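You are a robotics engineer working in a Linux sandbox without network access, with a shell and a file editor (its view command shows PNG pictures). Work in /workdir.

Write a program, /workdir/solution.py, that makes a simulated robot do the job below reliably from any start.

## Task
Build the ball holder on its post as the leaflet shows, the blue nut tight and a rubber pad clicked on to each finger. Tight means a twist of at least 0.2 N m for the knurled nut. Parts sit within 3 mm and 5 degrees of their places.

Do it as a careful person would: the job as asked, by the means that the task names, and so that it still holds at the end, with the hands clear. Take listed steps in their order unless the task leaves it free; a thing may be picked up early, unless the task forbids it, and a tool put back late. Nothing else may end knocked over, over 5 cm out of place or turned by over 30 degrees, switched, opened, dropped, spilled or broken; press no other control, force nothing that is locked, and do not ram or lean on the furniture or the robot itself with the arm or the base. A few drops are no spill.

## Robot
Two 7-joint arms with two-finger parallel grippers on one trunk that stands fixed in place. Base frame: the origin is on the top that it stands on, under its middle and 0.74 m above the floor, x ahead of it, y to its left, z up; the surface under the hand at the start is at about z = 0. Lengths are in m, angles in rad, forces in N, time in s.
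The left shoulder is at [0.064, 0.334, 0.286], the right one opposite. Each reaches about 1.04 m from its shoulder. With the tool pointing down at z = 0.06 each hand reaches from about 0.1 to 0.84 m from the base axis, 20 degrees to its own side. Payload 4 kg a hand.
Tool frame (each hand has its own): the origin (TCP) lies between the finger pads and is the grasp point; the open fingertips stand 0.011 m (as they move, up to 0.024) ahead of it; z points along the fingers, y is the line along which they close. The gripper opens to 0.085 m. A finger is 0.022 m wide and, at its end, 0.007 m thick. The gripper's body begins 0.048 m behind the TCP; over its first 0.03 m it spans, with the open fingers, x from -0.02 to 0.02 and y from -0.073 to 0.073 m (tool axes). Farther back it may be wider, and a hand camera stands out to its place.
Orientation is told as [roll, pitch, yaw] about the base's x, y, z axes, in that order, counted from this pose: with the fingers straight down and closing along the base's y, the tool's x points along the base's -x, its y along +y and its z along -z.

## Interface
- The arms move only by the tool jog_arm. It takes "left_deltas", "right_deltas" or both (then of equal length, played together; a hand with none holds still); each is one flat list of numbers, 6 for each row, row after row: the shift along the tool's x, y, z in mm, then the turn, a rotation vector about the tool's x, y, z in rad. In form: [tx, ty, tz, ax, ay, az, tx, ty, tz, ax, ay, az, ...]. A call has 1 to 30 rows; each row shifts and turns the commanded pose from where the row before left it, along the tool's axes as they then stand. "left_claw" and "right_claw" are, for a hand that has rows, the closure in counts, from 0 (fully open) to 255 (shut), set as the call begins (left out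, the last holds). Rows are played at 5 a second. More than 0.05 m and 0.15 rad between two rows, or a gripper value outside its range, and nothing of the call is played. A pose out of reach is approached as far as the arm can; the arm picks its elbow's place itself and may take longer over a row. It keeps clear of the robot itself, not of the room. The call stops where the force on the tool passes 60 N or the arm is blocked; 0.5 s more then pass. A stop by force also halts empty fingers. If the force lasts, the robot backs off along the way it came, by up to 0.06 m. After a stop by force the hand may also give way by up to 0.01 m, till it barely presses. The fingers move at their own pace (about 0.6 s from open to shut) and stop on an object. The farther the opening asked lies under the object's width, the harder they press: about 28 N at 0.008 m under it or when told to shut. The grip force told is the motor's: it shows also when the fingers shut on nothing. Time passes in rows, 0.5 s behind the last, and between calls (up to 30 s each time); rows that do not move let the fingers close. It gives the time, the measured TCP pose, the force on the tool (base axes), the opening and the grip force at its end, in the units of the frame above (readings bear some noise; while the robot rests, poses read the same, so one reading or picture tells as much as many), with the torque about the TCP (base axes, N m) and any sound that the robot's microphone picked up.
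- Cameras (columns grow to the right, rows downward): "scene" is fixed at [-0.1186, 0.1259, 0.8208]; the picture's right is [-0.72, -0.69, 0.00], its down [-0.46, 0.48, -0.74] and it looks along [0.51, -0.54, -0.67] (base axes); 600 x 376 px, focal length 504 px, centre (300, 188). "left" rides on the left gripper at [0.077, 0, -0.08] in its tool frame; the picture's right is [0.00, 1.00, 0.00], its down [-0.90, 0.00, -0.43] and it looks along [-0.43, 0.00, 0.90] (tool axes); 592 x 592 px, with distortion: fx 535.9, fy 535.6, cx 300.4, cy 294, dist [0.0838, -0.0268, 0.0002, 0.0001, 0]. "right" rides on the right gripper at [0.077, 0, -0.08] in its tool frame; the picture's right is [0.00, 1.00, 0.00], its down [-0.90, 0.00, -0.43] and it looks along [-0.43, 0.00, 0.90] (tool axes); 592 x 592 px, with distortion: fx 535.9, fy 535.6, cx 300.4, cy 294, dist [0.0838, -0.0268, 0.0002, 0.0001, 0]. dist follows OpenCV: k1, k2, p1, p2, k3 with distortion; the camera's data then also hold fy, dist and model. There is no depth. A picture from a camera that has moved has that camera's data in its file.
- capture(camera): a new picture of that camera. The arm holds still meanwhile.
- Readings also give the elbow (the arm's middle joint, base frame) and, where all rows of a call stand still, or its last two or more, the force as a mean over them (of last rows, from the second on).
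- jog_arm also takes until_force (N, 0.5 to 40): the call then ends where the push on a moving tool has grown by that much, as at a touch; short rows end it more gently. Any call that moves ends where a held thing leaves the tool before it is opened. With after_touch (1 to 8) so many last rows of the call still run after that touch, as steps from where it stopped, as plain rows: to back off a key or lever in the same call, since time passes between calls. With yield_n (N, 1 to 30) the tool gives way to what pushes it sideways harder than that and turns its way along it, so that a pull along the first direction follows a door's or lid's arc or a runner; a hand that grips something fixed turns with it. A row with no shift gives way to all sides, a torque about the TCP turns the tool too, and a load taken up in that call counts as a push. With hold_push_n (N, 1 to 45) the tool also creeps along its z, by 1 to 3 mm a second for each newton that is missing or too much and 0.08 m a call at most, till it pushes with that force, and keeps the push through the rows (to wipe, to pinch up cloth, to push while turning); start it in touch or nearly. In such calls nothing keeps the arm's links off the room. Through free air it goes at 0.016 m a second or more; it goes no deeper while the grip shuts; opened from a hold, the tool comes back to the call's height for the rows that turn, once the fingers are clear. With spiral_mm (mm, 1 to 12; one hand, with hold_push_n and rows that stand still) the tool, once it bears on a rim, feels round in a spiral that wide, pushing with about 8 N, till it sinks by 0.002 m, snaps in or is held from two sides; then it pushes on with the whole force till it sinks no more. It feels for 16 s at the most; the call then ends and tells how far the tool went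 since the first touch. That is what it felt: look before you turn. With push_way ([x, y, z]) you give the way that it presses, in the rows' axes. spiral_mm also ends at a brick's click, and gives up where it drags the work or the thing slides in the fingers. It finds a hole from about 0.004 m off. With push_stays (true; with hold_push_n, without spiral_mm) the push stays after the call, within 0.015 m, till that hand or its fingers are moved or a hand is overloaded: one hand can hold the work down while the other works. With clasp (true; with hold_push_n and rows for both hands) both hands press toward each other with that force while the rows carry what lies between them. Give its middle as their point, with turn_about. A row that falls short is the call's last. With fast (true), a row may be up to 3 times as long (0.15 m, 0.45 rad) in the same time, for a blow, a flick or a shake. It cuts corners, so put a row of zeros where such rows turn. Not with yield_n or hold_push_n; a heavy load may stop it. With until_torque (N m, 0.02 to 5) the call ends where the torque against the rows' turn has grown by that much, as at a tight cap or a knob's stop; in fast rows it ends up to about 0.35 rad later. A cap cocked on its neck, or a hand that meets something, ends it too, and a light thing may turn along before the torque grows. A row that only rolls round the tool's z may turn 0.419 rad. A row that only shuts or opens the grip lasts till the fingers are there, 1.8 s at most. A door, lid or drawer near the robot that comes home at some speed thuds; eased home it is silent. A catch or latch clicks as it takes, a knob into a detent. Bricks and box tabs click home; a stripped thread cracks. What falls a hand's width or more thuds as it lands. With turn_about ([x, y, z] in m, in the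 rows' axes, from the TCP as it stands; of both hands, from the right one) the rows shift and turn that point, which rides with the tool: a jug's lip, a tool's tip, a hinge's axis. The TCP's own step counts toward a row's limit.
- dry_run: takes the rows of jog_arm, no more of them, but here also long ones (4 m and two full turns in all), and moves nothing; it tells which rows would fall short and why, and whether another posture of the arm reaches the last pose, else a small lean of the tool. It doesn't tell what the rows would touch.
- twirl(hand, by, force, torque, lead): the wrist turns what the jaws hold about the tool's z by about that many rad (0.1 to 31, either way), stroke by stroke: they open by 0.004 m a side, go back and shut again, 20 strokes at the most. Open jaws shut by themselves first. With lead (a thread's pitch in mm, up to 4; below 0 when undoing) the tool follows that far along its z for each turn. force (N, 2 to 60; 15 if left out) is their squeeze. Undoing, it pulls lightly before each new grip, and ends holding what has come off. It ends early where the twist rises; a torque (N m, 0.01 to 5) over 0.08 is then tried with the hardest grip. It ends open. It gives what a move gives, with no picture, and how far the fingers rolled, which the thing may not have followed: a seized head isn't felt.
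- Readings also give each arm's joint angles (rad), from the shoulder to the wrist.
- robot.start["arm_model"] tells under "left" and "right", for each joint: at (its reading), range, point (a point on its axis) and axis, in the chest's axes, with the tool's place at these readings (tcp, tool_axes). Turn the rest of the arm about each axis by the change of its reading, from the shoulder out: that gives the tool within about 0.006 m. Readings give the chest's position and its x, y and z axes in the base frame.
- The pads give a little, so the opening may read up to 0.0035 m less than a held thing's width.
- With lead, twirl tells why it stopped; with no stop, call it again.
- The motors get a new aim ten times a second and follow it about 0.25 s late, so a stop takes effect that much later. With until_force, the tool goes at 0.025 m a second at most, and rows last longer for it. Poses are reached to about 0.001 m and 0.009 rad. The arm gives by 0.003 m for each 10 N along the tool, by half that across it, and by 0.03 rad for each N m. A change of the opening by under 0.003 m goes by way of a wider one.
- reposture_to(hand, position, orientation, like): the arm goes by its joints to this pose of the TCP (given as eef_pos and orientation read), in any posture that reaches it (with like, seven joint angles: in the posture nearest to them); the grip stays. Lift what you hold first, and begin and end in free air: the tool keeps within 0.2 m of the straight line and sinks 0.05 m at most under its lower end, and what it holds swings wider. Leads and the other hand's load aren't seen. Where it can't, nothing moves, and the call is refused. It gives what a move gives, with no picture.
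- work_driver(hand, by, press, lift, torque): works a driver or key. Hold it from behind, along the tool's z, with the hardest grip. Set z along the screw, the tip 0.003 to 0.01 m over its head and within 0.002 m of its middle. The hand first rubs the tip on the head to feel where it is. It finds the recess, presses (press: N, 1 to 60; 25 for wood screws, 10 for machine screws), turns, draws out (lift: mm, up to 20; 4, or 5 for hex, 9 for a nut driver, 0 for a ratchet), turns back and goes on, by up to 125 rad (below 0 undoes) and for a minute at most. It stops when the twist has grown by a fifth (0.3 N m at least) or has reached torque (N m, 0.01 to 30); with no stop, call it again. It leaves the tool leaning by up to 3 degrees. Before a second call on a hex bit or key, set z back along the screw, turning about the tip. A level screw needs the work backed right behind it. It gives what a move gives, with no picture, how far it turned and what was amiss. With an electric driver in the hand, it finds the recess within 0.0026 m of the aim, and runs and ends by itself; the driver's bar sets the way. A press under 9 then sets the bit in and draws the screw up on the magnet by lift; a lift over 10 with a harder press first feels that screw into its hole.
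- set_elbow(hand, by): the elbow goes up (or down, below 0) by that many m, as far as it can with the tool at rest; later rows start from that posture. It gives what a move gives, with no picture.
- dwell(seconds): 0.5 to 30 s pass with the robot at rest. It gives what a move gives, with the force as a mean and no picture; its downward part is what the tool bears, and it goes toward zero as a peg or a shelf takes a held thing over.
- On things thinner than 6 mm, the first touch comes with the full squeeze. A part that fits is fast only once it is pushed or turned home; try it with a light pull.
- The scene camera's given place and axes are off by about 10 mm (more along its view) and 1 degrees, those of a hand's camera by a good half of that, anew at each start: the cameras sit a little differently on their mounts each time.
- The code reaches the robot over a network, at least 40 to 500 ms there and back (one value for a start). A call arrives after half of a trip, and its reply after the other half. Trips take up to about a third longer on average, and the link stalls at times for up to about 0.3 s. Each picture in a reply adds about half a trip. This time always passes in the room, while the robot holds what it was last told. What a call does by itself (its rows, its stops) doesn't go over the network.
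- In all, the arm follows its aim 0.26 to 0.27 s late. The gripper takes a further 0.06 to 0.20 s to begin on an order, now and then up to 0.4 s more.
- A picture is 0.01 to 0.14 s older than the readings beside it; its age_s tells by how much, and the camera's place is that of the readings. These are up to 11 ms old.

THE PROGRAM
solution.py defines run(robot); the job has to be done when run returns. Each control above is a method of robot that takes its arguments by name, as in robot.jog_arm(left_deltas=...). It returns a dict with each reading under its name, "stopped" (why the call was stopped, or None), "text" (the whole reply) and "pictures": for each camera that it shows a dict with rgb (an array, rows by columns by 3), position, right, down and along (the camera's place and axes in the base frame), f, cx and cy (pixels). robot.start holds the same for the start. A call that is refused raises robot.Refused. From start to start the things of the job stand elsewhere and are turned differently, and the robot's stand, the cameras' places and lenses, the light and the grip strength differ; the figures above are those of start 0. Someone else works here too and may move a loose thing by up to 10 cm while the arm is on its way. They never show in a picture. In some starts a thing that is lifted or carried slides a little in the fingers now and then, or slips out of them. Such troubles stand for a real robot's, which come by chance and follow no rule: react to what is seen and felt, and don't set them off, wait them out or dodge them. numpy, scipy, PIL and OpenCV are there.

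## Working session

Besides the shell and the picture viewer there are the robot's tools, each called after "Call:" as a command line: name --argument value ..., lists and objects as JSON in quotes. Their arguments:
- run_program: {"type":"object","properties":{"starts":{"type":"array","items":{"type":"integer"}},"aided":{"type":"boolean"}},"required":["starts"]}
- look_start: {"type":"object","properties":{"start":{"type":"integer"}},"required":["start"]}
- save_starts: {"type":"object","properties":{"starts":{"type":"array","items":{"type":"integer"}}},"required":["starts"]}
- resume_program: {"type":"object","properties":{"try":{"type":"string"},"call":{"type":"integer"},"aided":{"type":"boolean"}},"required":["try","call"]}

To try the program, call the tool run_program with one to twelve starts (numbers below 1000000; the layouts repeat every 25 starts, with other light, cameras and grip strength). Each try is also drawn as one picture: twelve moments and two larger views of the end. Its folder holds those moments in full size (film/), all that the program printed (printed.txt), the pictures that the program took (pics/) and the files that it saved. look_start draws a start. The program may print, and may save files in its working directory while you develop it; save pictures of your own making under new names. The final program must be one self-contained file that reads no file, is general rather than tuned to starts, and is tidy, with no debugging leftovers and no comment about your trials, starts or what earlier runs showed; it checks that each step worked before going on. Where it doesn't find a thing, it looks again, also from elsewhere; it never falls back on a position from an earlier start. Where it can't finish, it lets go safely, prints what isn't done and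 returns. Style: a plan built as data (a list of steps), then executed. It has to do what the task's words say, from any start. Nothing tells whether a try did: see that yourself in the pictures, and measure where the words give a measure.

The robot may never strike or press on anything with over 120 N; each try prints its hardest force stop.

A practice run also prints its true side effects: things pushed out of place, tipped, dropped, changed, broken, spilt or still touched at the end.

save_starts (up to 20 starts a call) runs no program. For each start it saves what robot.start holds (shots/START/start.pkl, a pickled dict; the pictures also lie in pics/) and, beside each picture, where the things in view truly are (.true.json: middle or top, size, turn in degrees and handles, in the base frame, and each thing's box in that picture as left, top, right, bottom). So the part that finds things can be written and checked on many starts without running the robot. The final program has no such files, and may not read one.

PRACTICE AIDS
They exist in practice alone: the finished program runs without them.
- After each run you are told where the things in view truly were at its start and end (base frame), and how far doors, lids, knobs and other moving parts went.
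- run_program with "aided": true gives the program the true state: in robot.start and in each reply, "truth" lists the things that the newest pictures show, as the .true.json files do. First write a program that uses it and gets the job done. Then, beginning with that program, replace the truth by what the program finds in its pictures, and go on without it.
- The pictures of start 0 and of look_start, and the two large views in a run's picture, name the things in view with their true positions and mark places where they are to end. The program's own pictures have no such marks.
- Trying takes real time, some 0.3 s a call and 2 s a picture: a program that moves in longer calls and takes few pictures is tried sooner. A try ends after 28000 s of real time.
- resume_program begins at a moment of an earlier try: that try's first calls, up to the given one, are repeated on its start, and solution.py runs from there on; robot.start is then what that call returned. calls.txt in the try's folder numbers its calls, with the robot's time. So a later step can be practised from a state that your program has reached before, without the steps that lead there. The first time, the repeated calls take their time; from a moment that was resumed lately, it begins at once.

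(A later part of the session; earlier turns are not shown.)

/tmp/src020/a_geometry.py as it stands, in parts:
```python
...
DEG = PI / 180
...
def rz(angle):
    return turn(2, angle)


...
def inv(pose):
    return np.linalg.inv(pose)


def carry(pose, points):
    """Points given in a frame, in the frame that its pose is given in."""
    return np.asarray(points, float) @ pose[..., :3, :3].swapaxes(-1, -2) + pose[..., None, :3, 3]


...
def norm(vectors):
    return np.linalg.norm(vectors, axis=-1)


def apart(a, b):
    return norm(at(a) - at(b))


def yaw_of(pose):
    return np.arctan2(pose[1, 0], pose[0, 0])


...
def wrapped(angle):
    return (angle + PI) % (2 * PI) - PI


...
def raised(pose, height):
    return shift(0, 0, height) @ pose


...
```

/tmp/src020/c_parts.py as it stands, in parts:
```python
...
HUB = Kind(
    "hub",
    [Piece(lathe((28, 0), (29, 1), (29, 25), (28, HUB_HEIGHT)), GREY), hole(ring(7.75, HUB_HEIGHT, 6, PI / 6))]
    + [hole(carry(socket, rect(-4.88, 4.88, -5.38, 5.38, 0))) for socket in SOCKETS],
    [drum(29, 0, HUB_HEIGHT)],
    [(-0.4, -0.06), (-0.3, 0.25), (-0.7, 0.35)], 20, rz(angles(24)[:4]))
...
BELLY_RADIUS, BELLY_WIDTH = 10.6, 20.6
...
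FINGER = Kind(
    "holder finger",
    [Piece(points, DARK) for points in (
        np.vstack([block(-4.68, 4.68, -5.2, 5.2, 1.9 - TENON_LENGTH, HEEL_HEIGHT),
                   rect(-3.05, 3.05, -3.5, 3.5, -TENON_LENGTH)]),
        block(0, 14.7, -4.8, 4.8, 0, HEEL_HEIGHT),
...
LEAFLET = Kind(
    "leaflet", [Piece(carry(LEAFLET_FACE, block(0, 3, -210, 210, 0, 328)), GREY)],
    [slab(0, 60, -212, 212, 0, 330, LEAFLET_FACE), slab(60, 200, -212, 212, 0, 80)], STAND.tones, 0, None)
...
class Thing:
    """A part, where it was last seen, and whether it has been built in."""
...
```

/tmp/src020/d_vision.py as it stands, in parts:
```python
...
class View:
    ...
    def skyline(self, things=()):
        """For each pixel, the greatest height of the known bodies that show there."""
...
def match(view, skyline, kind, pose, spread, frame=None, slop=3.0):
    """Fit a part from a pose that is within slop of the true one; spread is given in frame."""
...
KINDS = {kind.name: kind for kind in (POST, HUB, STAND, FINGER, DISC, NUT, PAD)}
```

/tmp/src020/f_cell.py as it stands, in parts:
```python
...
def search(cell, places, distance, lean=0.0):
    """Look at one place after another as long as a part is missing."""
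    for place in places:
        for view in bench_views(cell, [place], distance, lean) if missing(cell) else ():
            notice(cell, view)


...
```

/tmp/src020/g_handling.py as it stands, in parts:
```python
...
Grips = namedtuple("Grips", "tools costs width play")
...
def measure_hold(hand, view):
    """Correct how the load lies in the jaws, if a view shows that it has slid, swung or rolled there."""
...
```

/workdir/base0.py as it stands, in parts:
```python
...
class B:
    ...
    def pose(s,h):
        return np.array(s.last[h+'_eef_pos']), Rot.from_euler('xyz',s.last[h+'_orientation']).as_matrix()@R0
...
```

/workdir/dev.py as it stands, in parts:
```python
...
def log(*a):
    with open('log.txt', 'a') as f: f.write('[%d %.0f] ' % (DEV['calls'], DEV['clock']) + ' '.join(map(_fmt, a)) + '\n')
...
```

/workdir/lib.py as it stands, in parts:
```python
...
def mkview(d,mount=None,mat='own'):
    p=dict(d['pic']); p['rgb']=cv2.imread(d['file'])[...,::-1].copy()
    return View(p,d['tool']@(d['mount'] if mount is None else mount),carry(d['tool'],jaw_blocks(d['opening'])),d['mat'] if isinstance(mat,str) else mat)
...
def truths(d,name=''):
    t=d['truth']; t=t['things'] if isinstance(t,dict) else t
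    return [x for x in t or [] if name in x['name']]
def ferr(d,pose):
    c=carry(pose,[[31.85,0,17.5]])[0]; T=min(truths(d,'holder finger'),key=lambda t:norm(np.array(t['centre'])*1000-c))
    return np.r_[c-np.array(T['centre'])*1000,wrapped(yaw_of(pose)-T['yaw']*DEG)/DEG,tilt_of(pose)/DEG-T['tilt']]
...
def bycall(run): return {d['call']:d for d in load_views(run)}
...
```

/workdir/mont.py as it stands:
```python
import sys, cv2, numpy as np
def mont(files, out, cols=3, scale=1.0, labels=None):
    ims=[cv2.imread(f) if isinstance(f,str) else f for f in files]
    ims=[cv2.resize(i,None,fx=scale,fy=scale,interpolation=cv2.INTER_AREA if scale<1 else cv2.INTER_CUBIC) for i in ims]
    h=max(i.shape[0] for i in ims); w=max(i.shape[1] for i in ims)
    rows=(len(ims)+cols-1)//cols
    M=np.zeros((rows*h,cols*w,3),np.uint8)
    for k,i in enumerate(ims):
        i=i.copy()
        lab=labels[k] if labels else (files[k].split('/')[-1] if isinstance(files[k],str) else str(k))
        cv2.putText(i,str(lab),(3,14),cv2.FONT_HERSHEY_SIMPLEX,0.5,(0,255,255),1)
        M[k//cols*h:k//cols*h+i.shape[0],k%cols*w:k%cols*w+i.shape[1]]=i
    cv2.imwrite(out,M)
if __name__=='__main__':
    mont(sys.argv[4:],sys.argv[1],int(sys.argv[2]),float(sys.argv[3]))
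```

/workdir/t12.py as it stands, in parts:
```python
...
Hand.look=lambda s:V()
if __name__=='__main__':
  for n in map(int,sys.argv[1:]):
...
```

View /workdir/view/b.png

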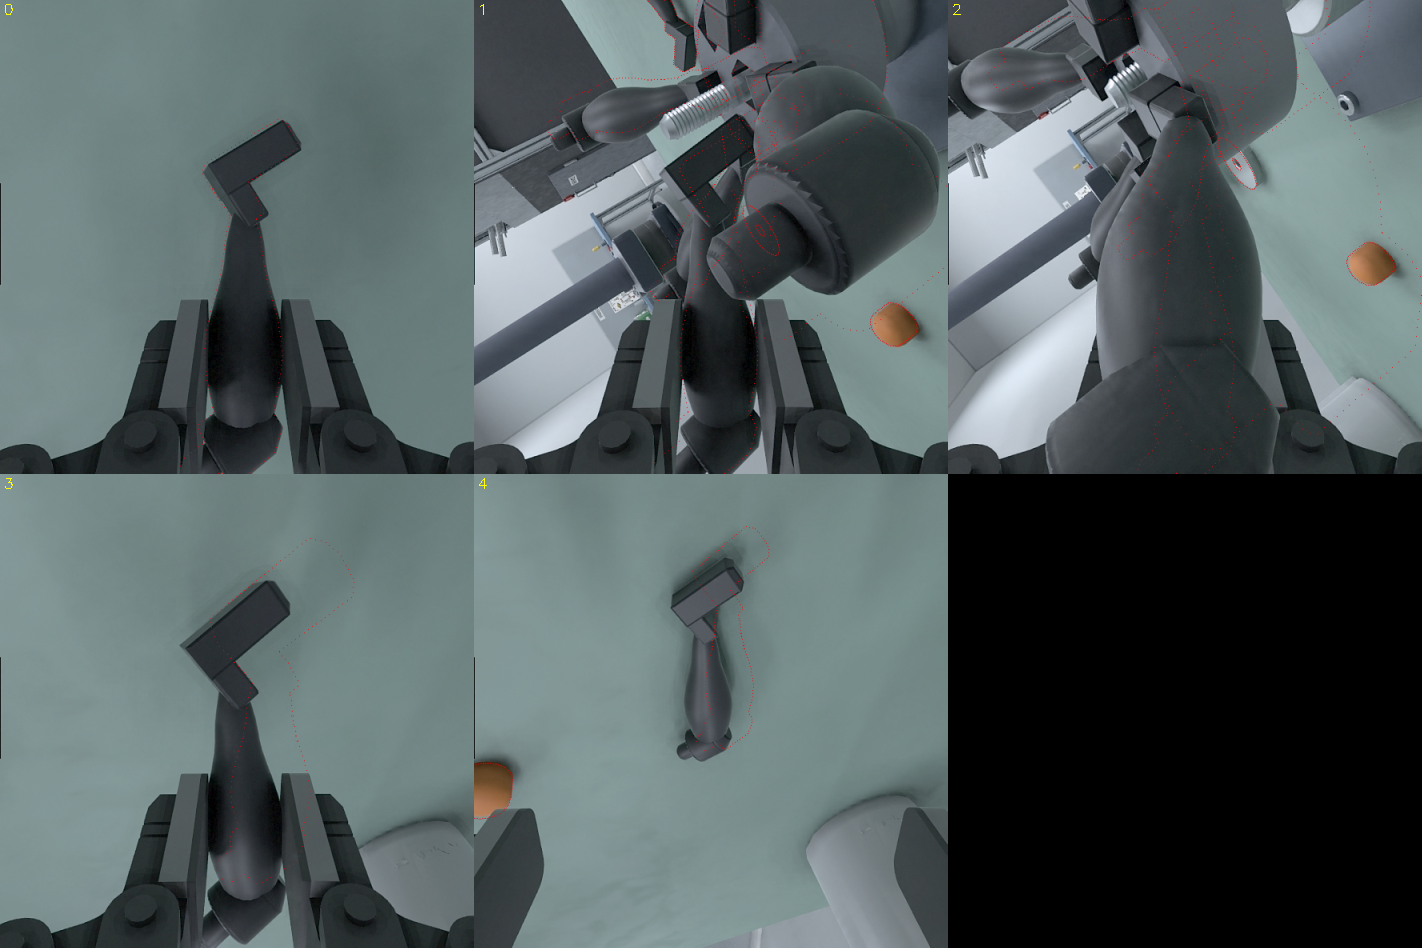

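```bash
cd /workdir; cat > t32.py <<'EOF'
import re,glob,sys
for f in sorted(glob.glob(f'runs/{sys.argv[1]}_*/log.txt')):
    out=[];kind=None;last=None
    for l in open(f):
        w=l.split()
        if len(w)<3: continue
        if w[2]=='hold' and 'E[' in l: last=re.sub(r' +',' ',l[l.index('E[')+1:].strip()); sup=re.search(r'\((.*?)\) (\S+)',l)
        if w[2]=='grasp': kind=w[3]+w[4]; width=float(re.search(r' (\d+\.\d+) \[',l).group(1))
        if w[2]=='skew': out.append('\n   %s w%.0f sk%s s(%s)%s %s'%(w[0][1:],width,w[3],sup.group(1),sup.group(2),last))
        if kind=='holderfinger':
            if w[2]=='touch': out.append(' T%s'%w[3])
            if w[2]=='seat': out.append(' S%s'%w[3])
            if w[2]=='spiral': out.append(' SP'+re.sub(r' +',' ',l[l.index('spiral')+7:l.index(']',l.index('spiral'))])[:18])
    print(f.split('/')[1],''.join(out))
EOF
python t32.py 020 | cut -c1-190
```

```text
020_start0 
   172 w20 sk-0.24 s(0.95, 0.96, 0.96)0.79 [ 0.1 -0.6 0.2 0.3 -0.9] T-1.84 SP[-0.41 -1.39 1.31 
   197 w20 sk0.07 s(0.93, 0.90, 0.90)0.63 [0.4 0.4 0.6 0.5 0.3] T-6.44 S1.36
   220 w21 sk-0.07 s(0.92, 0.92, 0.92)0.90 [-0.6 0.6 0.1 -0.5 -0.8] T-2.21 SP[ 2.79 -0.27 -2.69
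   246 w20 sk-0.06 s(0.90, 0.89, 0.89)0.73 [ 0.7 -1.1 -0.2 2.1 -0.8] T-6.04 S1.03
   269 w20 sk0.21 s(0.97, 0.98, 0.98)0.59 [ 0.5 0.2 -0.4 0.3 -0.7] T-4.64 S0.69
   291 w10 sk-1.00 s(0.62, 0.62)0.56 [-0.4 0.4 0.4 0.3 0.1] T-1.49 SP[-0.02 -0.53 1.88 
   335 w21 sk0.00 s(0.96, 0.97, 0.97)0.70 [-0.6 -0.3 0.4 1.4 -0.9] T-1.28 SP[ 3.74 -0.85 -0.77
020_start1 
   137 w20 sk0.18 s(0.83, 0.84, 0.88)0.86 [-0.1 0.3 -0.4 1.7 1. ] T-6.25 S0.43
   161 w21 sk-0.11 s(0.94, 0.94, 0.97)0.85 [-0.1 0.3 0.2 2.5 0.2] T-2.25 SP[ 1.4 -0.09 -0.07 
   186 w20 sk0.23 s(0.73, 0.78, 0.78)0.82 [-0.3 0.2 -0.5 0. -0.5] T-0.94 SP[ 0.82 -2.56 -0.24
   210 w20 sk-0.11 s(0.69, 0.70, 0.72)0.75 [ 0.9 0.2 -0.3 3.3 -0.7] T-2.66 SP[ 2.05 0.16 -2. -0
   256 w20 sk0.21 s(0.93, 0.93, 0.95)0.60 [-0.4 0.3 -0.3 0.7 1.1] T-5.10 S0.25
   299 w20 sk0.28 s(0.88, 0.89, 0.92)0.65 [ 0.1 -0.5 0.2 -0.9 1.3] T-5.42 S1.09
020_start2 
   214 w21 sk0.06 s(0.78, 0.79, 0.80)0.88 [ 0.7 -0.5 0. -2.8 -0.9] T-0.26 SP[ 2.74 -1.98 4.15  T-2.73 SP[ 0.81 -4.83 -1.1 
   250 w22 sk-0.05 s(0.93, 0.92, 0.93)0.88 [ 0.2 -0.2 0. 2.3 -1.9] T-4.75 S0.52
   273 w20 sk0.25 s(0.96, 0.96, 0.96)0.81 [ 0.6 0.7 -0.4 1. -0.8] T-6.02 S0.60
   296 w20 sk0.22 s(0.92, 0.83, 0.82)0.80 [-0.4 -0.2 0.3 0.1 -0.8] T-4.62 S0.99
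   323 w20 sk-0.21 s(0.96, 1.00, 1.00)0.52 [ 0.2 -0.9 1.3 0.4 0.1] T-0.92 SP[ 3.08 -3.89 -0.77
   408 w20 sk0.26 s(0.48, 0.76, 0.96)0.71 [ 0.2 -0.2 -0.1 1.5 1. ] T-4.90 S0.24
   449 w20 sk0.25 s(0.99, 0.99, 0.99)0.68 [ 0.7 -1.3 1.1 -0.5 0.1] T-0.98 SP[ 1.39 0.06 1.06 0
020_start21 
   181 w20 sk0.05 s(0.92, 0.95, 1.00)0.60 [0.6 0.9 0.9 0.1 0.1] T-5.09 S2.30
   205 w20 sk-0.06 s(0.70, 0.73, 0.74)0.78 [ 0.3 -0.3 0.3 1.1 0.7] T-1.34 SP[ 0.05 -0.24 1.09 
   230 w20 sk0.18 s(0.99, 0.99, 0.99)0.65 [ 0.3 -0.1 -0.1 1.1 -0.8] T-5.85 S0.40
   253 w10 sk-1.00 s(0.48, 0.46, 0.52)0.61 [-2.3 -0.7 -1.2 -0.2 5. ] T-5.32 S11.78 SP[-1.36 -0.5 11.59  T-5.75 S11.55 SP[-1.37 1.01 11.61  T-6.49 S11.71 SP[ 2.3 0.15 11.06 0 T-6.21 S12.68 SP
   310 w21 sk-0.20 s(0.83, 0.92, 0.91)0.58 [ 1.3 -0.3 0.3 0.2 0.3] T-5.00 S1.57
   333 w11 sk-1.00 s(0.66, 0.66)0.60 [-0.4 -0.6 1. 0.2 -0.7] T-4.08 S1.53
   380 w20 sk-0.07 s(0.73, 0.72, 0.72)0.73 [ 1.2 0.3 -0.3 2. -0.7] T-1.50 SP[-0.2 -1.1 1.23 -0
   410 w11 sk-1.00 s(0.68, 0.93)0.62 [-0.6 0.3 1. -0.4 -0.1] T-1.42 SP[-0.41 0. 1.78 -0.
   456 w21 sk-0.27 s(0.45, 0.79, 0.87)0.48 [ 1.1 -0.6 0.9 -0.1 0.3] T-0.72 SP[ 2.58 -3.31 -1.45
   479 w10 sk1.00 s(0.29, 0.80, 0.92)0.36 [ 1.3 -0. 1.6 0.4 0.5] T-4.80 S0.30
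   523 w20 sk-0.07 s(0.73, 0.97, 0.98)0.71 [-0.8 1.3 -0.3 0.7 -0.9] T-5.50 S0.99
020_start3 
   175 w21 sk-0.03 s(0.74, 0.82, 0.80)0.86 [ 1. -0.2 -0.6 -2.5 -0. ] T-2.88 SP[ 2.01 6.86 -2.74 
   202 w21 sk-0.18 s(0.96, 0.93, 0.95)0.59 [1.6 0.5 0.6 1.1 0.1] T-3.85 S1.54
   226 w21 sk-0.02 s(0.87, 0.87, 0.88)0.86 [-0.5 0.6 -1. 3.9 -0.8] T-2.76 SP[ 2.18 -2.86 -3.09
   249 w20 sk-0.28 s(0.82, 0.80, 0.80)0.73 [ 1.2 0.4 -0.7 1.9 -0.7] T-6.15 S0.43
   292 w21 sk0.21 s(0.90, 0.91, 0.91)0.84 [-0.7 -0.2 -0.4 1.2 0.2] T-5.03 S0.10
   336 w20 sk0.25 s(0.93, 0.93, 0.96)0.65 [-1. -0.8 -0.6 1.4 0.8] T-5.12 S0.09
020_start4 
   182 w21 sk-0.00 s(0.90, 0.90, 0.90)0.58 [ 0.1 -0.9 0.6 0.4 -0.8] T-6.17 S1.22
   209 w20 sk0.27 s(0.98, 1.00, 0.98)0.58 [ 0.2 -1.4 0.5 1.2 -0.8] T-5.34 S1.98
   237 w20 sk-0.08 s(0.98, 0.98, 0.98)0.81 [ 0.2 0.3 -0.6 1.5 -0.9] T-1.81 SP[ 2.36 3.5 -2.76 -
   263 w11 sk1.00 s(0.16, 0.96, 0.94)0.66 [-0.4 0.1 -0.1 1.6 0.4] T-4.69 S0.41
   287 w21 sk0.00 s(0.96, 0.96, 0.96)0.81 [-0.7 -0.5 -0.7 1.3 -0.7] T-5.18 S0.58
   331 w20 sk-0.20 s(0.92, 0.95, 0.97)0.47 [ 1. -0.1 0.6 0.6 0.3] T-4.79 S1.79
   375 w20 sk-0.22 s(0.95, 0.95, 0.98)0.43 [-0.5 0.3 0.4 0.3 0.1] T-3.32 S1.51
020_start5 
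   197 w20 sk0.21 s(0.90, 0.91, 0.94)0.81 [-0. -0.4 -0.1 0.6 -0.3] T-4.53 S1.17
   221 w21 sk-0.19 s(0.96, 0.95, 0.93)0.60 [ 0.2 0.6 0.4 1. -0.9] T-5.22 S1.81
   246 w21 sk0.08 s(0.88, 0.94, 0.93)0.70 [ 0.6 -0.1 0.9 0.2 0.4] T-5.52 S1.39
   268 w20 sk0.18 s(0.87, 0.87, 0.88)0.83 [-0.4 0.4 -0.7 1.8 -0.8] T-4.69 S0.14
   295 w20 sk0.22 s(0.72, 0.81, 0.81)0.52 [ 0. 0.6 -0.6 2.1 -0.4] T-0.87 SP[-3.94 3.11 13.57  T-0.60 SP[ 1.03 4.18 6.02 -
   354 w20 sk-0.20 s(0.85, 0.85, 0.87)0.47 [ 0.2 -0.8 -0. 0.9 0.3] T-1.91 SP[ 3.63 -2.24 -1.55
   396 w10 sk-1.00 s(0.76, 0.81)0.55 [-0.1 -0.1 0.5 0.3 -0.8] T-5.86 S1.34
   425 w20 sk-0.26 s(0.77, 0.80, 0.83)0.54 [ 1.2 0.6 -0.7 1.9 -0.8] T-2.09 SP[ 0.78 -1.61 -0.92
020_start6 
   252 w21 sk0.02 s(0.85, 0.89, 0.89)0.90 [-0.1 0.2 -0. -0.8 0.2] T-2.45 SP[ 2.28 -3.8 -1.79 
   278 w20 sk0.22 s(0.90, 0.88, 0.89)0.82 [-0.3 -0.3 0.4 1. 0.2] T-1.98 SP[ 2.52 0.47 -2.7 1
   304 w21 sk0.05 s(0.81, 0.84, 0.92)0.85 [ 0.6 0.5 -0.5 -0.9 1.7] T-6.09 S0.25
   337 w10 sk-1.00 s(0.55, 0.75)0.60 [-0.4 -0.1 0.4 -0.2 0.3] T-4.75 S1.05
   388 w10 sk-1.00 s(0.58, 0.58)0.64 [ 0.6 4.2 3.8 -1.3 -11.8] T-1.82 SP[-0.78 5.89 16.36 
   442 w20 sk-0.05 s(0.58, 0.91, 0.95)0.73 [-0.7 -0. -0.5 0.5 -1.6] T-3.91 S0.90
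   485 w20 sk0.23 s(0.86, 0.85, 0.85)0.84 [ 0.4 -0.3 0.2 0.4 0.7]
   513 w20 sk0.22 s(0.86, 0.86, 0.87)0.84 [-0.1 -0.1 -0.4 0.5 0.5]
   537 w20 sk0.21 s(0.45, 0.77, 0.76)0.78 [-0.8 -0.2 -0.3 -1.1 -0. ]
```

```bash
cd /workdir; cat > t33.py <<'EOF'
from lib import *
import re
def terr(d,pose):
    c=carry(pose,[[31.85,0,17.5]])[0]; T=min(truths(d,'holder finger'),key=lambda t:norm(np.array(t['centre'])*1000-c))
    R=rz(T['yaw']*DEG)[:3,:3]; dy=wrapped(yaw_of(pose)-T['yaw']*DEG)
    e=R.T@(c-np.array(T['centre'])*1000); return np.r_[e[0],e[1]-31.85*dy,e[2],dy/DEG]
CASES=[]
for f in sorted(glob.glob('runs/020_*/log.txt')):
    run=f.split('/')[1]; D=bycall(run); ks=sorted(D); L=[l.split() for l in open(f)]
    for i,w in enumerate(L):
        if w[2]=='skew' and abs(float(w[3]))<0.5 and L[i+1][2]=='touch':
            k=int(w[0][1:]); j=ks.index(k); CASES.append((run,D[ks[j-2]],D[ks[j-1]],D[k],float(L[i+1][3])))
if __name__=='__main__':
    class C: pass
    def measure(d,hold):
        cell=C(); cell.things=[Thing(KINDS.get(n,LEAFLET),p,f) for n,p,f in d['things']]
        cell.others=lambda *b:[t for t in cell.things if t not in b]; cell.fitted=lambda k:[t for t in cell.things if t.kind is k and t.is_fitted]
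        h=C(); h.cell=cell; h.tool=d['tool']; h.held_width=d['opening']; h.grips=Grips(0,0,BELLY_WIDTH,0); h.hold=hold
        h.load=min((t for t in cell.things if t.kind is FINGER),key=lambda t:apart(t.pose,d['tool']@d['hold'])); h.load.pose=d['tool']@hold
        measure_hold(h,mkview(d)); return h.hold
    rows=[]
    for run,d0,d1,d2,touch in CASES:
        H=[d1['hold'],d2['hold'],measure(d2,d2['hold'])]
        side=np.sign(inv(d2['hold'])[1,2])   # tool z along finger y
        E=[terr(d2,d2['tool']@h)*[1,side,1,side] for h in H]; rows.append(np.r_[np.ravel(E),touch,side])
    rows=np.array(rows); pickle.dump(rows,open('/tmp/rows.pkl','wb'))
    for s in (1,-1):
        r=rows[rows[:,-1]==s]; print(s,len(r)); print(np.median(r,0)[:12].reshape(3,4)); print((np.percentile(r,84,0)-np.percentile(r,16,0))[:12].reshape(3,4)/2)
    for r in rows[np.argsort(rows[:,-2])]: print(r[[0,1,4,5,8,9,11,12,13]].round(1))
EOF
python t33.py
```

```text
1 3
[[-0.27 -1.48  0.52  1.98]
 [-0.43 -0.54  0.4  -0.49]
 [-0.43 -0.54  0.4  -0.49]]
[[0.3  0.84 0.27 1.38]
 [0.62 0.13 0.33 0.54]
 [0.62 0.13 0.33 0.54]]
-1 46
[[-0.15  0.81  0.04 -1.26]
 [ 0.14  0.09 -0.07 -1.12]
 [ 0.18 -0.04 -0.11 -0.93]]
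[[0.43 0.74 0.34 1.33]
 [0.45 0.81 0.53 1.13]
 [0.59 0.62 0.58 0.92]]
[ 0.5  0.1  0.5  0.1  0.5  0.1 -0.5 -6.4 -1. ]
[-0.4 -2.5 -0.2 -0.9 -0.2  0.8 -1.7 -6.2 -1. ]
[-0.2  0.7  0.4 -0.6  0.4 -0.6 -0.4 -6.2 -1. ]
[-1.5  2.7 -0.4 -0.2 -0.4 -0.2 -1.9 -6.2 -1. ]
[-0.1  1.3  0.2  1.5  0.3 -1.2  0.9 -6.1 -1. ]
[-0.6  0.7 -0.1 -0.1 -0.1 -0.1 -2.1 -6.  -1. ]
[-0.1  1.4  0.1 -0.3  0.1 -0.3 -1.  -6.  -1. ]
[-0.3  1.1  0.4  0.6  0.4  0.6 -1.1 -5.8 -1. ]
[ 0.5  1.1  0.5  1.1  0.5  0.4 -0.2 -5.5 -1. ]
[ 0.1  0.1  0.1  0.1 -0.  -1.2 -0.7 -5.5 -1. ]
[-0.5  1.7 -0.2 -0.7 -0.3 -1.   0.9 -5.4 -1. ]
[ 0.7  0.2  1.4  0.5  1.4  0.5 -1.2 -5.3 -1. ]
[-0.6  1.  -0.2 -0.1 -0.2 -0.1 -1.  -5.2 -1. ]
[-1.1  1.8 -0.8  0.8 -0.8  0.8 -1.3 -5.2 -1. ]
[-0.7  1.4 -0.7  0.7 -0.9 -0.1 -1.4 -5.1 -1. ]
[-0.1  0.8  0.3  0.3  0.3  0.  -0.7 -5.1 -1. ]
[ 0.3  0.6  0.2 -0.2  0.9 -0.5 -0.1 -5.1 -1. ]
[-0.   1.4  0.5  0.1  0.5  0.1 -1.2 -5.  -1. ]
[ 0.1  0.4  1.3 -0.4  1.3 -0.3 -0.2 -5.  -1. ]
[ 0.2  2.5  0.4  2.2 -0.2  1.1 -1.5 -4.9 -1. ]
[-0.1  0.6  0.7 -0.   0.9 -0.1 -0.6 -4.8 -1. ]
[-0.8  1.2  0.1  1.5  0.1  1.5 -2.3 -4.8 -1. ]
[-0.1  1.7  0.5  1.1  0.5  1.1 -1.8 -4.7 -1. ]
[-0.2  1.6  0.3 -0.2  0.3 -0.2 -0.3 -4.6 -1. ]
[ 0.1  1.   0.3 -0.4  0.3 -0.4 -0.1 -4.6 -1. ]
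[ 0.3  0.5  0.1 -0.1  0.2 -0.1 -0.6 -4.5 -1. ]
[-0.3 10.4 -0.3 10.4 -0.7  0.1 -0.5 -3.9 -1. ]
[ 0.2  0.3  1.1 -0.6  1.1 -0.6 -1.1 -3.8 -1. ]
[-0.   1.   0.7  0.7  0.6  0.2 -0.3 -3.3 -1. ]
[-0.1 -2.9 -0.1 -2.9 -0.7 -2.1  2.5 -2.9 -1. ]
[-0.3  0.2 -0.2  1.4 -0.2  1.4 -3.9 -2.8 -1. ]
[ 0.   1.4 -0.3  0.9 -0.3  0.9 -3.3 -2.7 -1. ]
[-0.4 -2.8 -0.  -1.1 -0.1 -0.2  0.8 -2.4 -1. ]
[ 0.   0.7  0.   0.7  0.   1.1 -2.5 -2.2 -1. ]
[-0.3 -2.7 -0.6 -0.3 -0.6 -0.3 -0.5 -2.2  1. ]
[-0.7  0.3 -0.6 -0.1 -0.6 -0.1 -1.9 -2.1 -1. ]
[-0.6 -1.5 -0.4 -0.7 -0.4 -0.7  1.  -2.   1. ]
[-0.6  0.8  0.8  0.3  0.8  0.3 -0.9 -1.9 -1. ]
[-0.4 -0.3 -0.4 -0.3 -0.4 -0.3 -0.3 -1.8 -1. ]
[ 0.3  1.4  0.4  0.7  0.4  0.7 -1.5 -1.8 -1. ]
[-0.5  0.6 -0.3 -0.1 -0.3 -0.1 -2.  -1.5 -1. ]
[ 0.2  0.9  0.1  0.2  0.3  0.3 -1.1 -1.3 -1. ]
[-0.6  0.5  0.4  0.2  0.4  0.2 -1.4 -1.3 -1. ]
[ 0.3 -0.2  1.3 -0.5  1.3 -0.5 -0.5 -1.   1. ]
[-0.3 -1.9 -0.1 -1.4  0.2  0.3 -0.  -0.9 -1. ]
[-0.4  1.3  0.6  0.1  0.9 -0.  -0.4 -0.9 -1. ]
[-0.7  3.1 -0.3  1.5 -0.6  1.1 -2.1 -0.9 -1. ]
[ 2.9 -0.4  2.9 -0.4  1.3 -0.1  0.1 -0.7 -1. ]
[-0.6 -2.  -0.3 -2.4 -0.3 -2.4  2.8 -0.3 -1. ]
```

```bash
cd /workdir; cat > t34.py <<'EOF'
from lib import *
def test(run,k,lift):
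    D=bycall(run); d=D[k]; v=mkview(d)
    things=[Thing(KINDS.get(n,LEAFLET),p,f) for n,p,f in d['things']]
    hub=[t for t in things if t.kind is HUB][0]
    load=min((t for t in things if t.kind is FINGER),key=lambda t:apart(t.pose,d['tool']@d['hold']))
    sk=v.skyline([load])
    out=[]
    for h in np.r_[0,np.linspace(0.4,1,4)*lift]:
        m=match(v,sk,HUB,raised(hub.pose,h),(0.5,0.5,2,0.02,0.02,0.05),raised(hub.pose,h)); out+=[m.support,m.pose[2,3]-34]
    print(run,k,np.array(out),[round(x['centre'][2]*1000)-47 for x in truths(d,'hub')])
test('020_start5',309,21); test('020_start5',302,13)
for k in (261,269,276,284): test('020_start21',k,15)
test('020_start6',395,11)
ks=sorted(bycall('020_start2')); test('020_start2',[k for k in ks if k>217][0],23)
for run,c in (('0',284),('2',362),('21',246),('21',326),('21',403),('21',472),('4',256),('5',389),('6',329),('6',381)):
    D=bycall('020_start'+run); test('020_start'+run,min(k for k in D if k>c),43)
EOF
python t34.py
```

```text
020_start5 309 [ 0.11  3.34  0.16  9.6   0.21 14.73  0.23 18.8   0.28 21.24] [21]
020_start5 302 [ 0.39  0.39  0.16  6.87  0.24  9.94  0.26  9.63  0.21 13.05] [0]
020_start21 261 [ 0.5   0.52  0.35  4.79  0.32  5.25  0.21 11.16  0.2  14.96] [0]
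020_start21 269 [ 0.6   0.61  0.39  2.28  0.33  8.41  0.21 12.63  0.2  12.72] [0]
020_start21 276 [ 0.45  0.46  0.41  4.65  0.4   4.83  0.23  9.92  0.27 18.99] [0]
020_start21 284 [ 0.63  0.6   0.48  1.13  0.3   4.16  0.23 12.61  0.24 12.27] [0]
020_start6 395 [ 0.51  0.52  0.55  0.67  0.17  7.2   0.21  9.74  0.18 10.11] [0]
020_start2 220 [ 0.   -0.53  0.1  10.16  0.27 18.15  0.75 23.24  0.79 23.26] [23]
020_start0 287 [ 0.4   0.57  0.25 14.62  0.3  25.7   0.18 34.1   0.19 42.03] [0]
020_start2 365 [ 0.29  1.22  0.2  19.38  0.33 25.89  0.22 33.81  0.25 42.09] [0]
020_start21 249 [ 0.26  1.01  0.08 16.45  0.12 25.23  0.08 35.75  0.04 44.05] [0]
020_start21 329 [ 0.29  1.15  0.12 14.8   0.27 25.23  0.1  28.61  0.09 43.62] [0]
020_start21 406 [ 0.34  0.42  0.19 21.9   0.2  23.28  0.   36.01  0.05 41.26] [0]
020_start21 475 [ 0.47  0.88  0.44 11.08  0.44 11.27  0.14 37.53  0.14 42.75] [0]
020_start4 259 [ 0.58  0.74  0.24 12.41  0.16 21.83  0.13 35.66  0.1  42.85] [0]
020_start5 392 [ 0.3   1.97  0.19 17.21  0.11 24.77  0.06 32.4   0.13 40.62] [0]
020_start6 332 [ 0.1  -0.22  0.29 20.53  0.31 27.18  0.31 38.41  0.72 43.92] [43]
020_start6 384 [ 0.32  0.53  0.2  23.39  0.18 26.31  0.07 35.79  0.07 40.99] [0]
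```

```bash
cd /workdir; ls; wc -l src/*
```

```text
FM.pkl
FS.pkl
L.sh
M8.pkl
P1.pkl
P2.pkl
P3.pkl
base0.py
build.py
cal1.py
cal2.py
cal3.py
cal4.py
col.py
det.py
dev.py
e1.py
e2.py
e3.py
e4.py
e5.py
e6.py
ed.py
fake.py
fm.py
fm2.py
he0.pkl
kin_t.py
lib.py
mont.py
off.py
pics
rf.py
runs
shots
solution.py
src
start0
t1.py
t10.py
t11.py
t12.py
t13.py
t14.py
t15.py
t2.py
t20.py
t21.py
t22.py
t23.py
t24.py
t25.py
t26.py
t27.py
t28.py
t29.py
t3.py
t30.py
t31.py
t32.py
t33.py
t34.py
t4.py
t5.py
t6.py
t7.py
t8.py
t9.py
view
world0.pkl
world20.pkl
world21.pkl
world5.pkl
world7.pkl
world8.pkl
x1.py
x2.py
x_touch.py
zoom.py
  142 src/a_geometry.py
  104 src/b_arm.py
  181 src/c_parts.py
  209 src/d_vision.py
  253 src/e_hand.py
  262 src/f_cell.py
  293 src/g_handling.py
  209 src/h_steps.py
   61 src/z_plan.py
 1714 total
```

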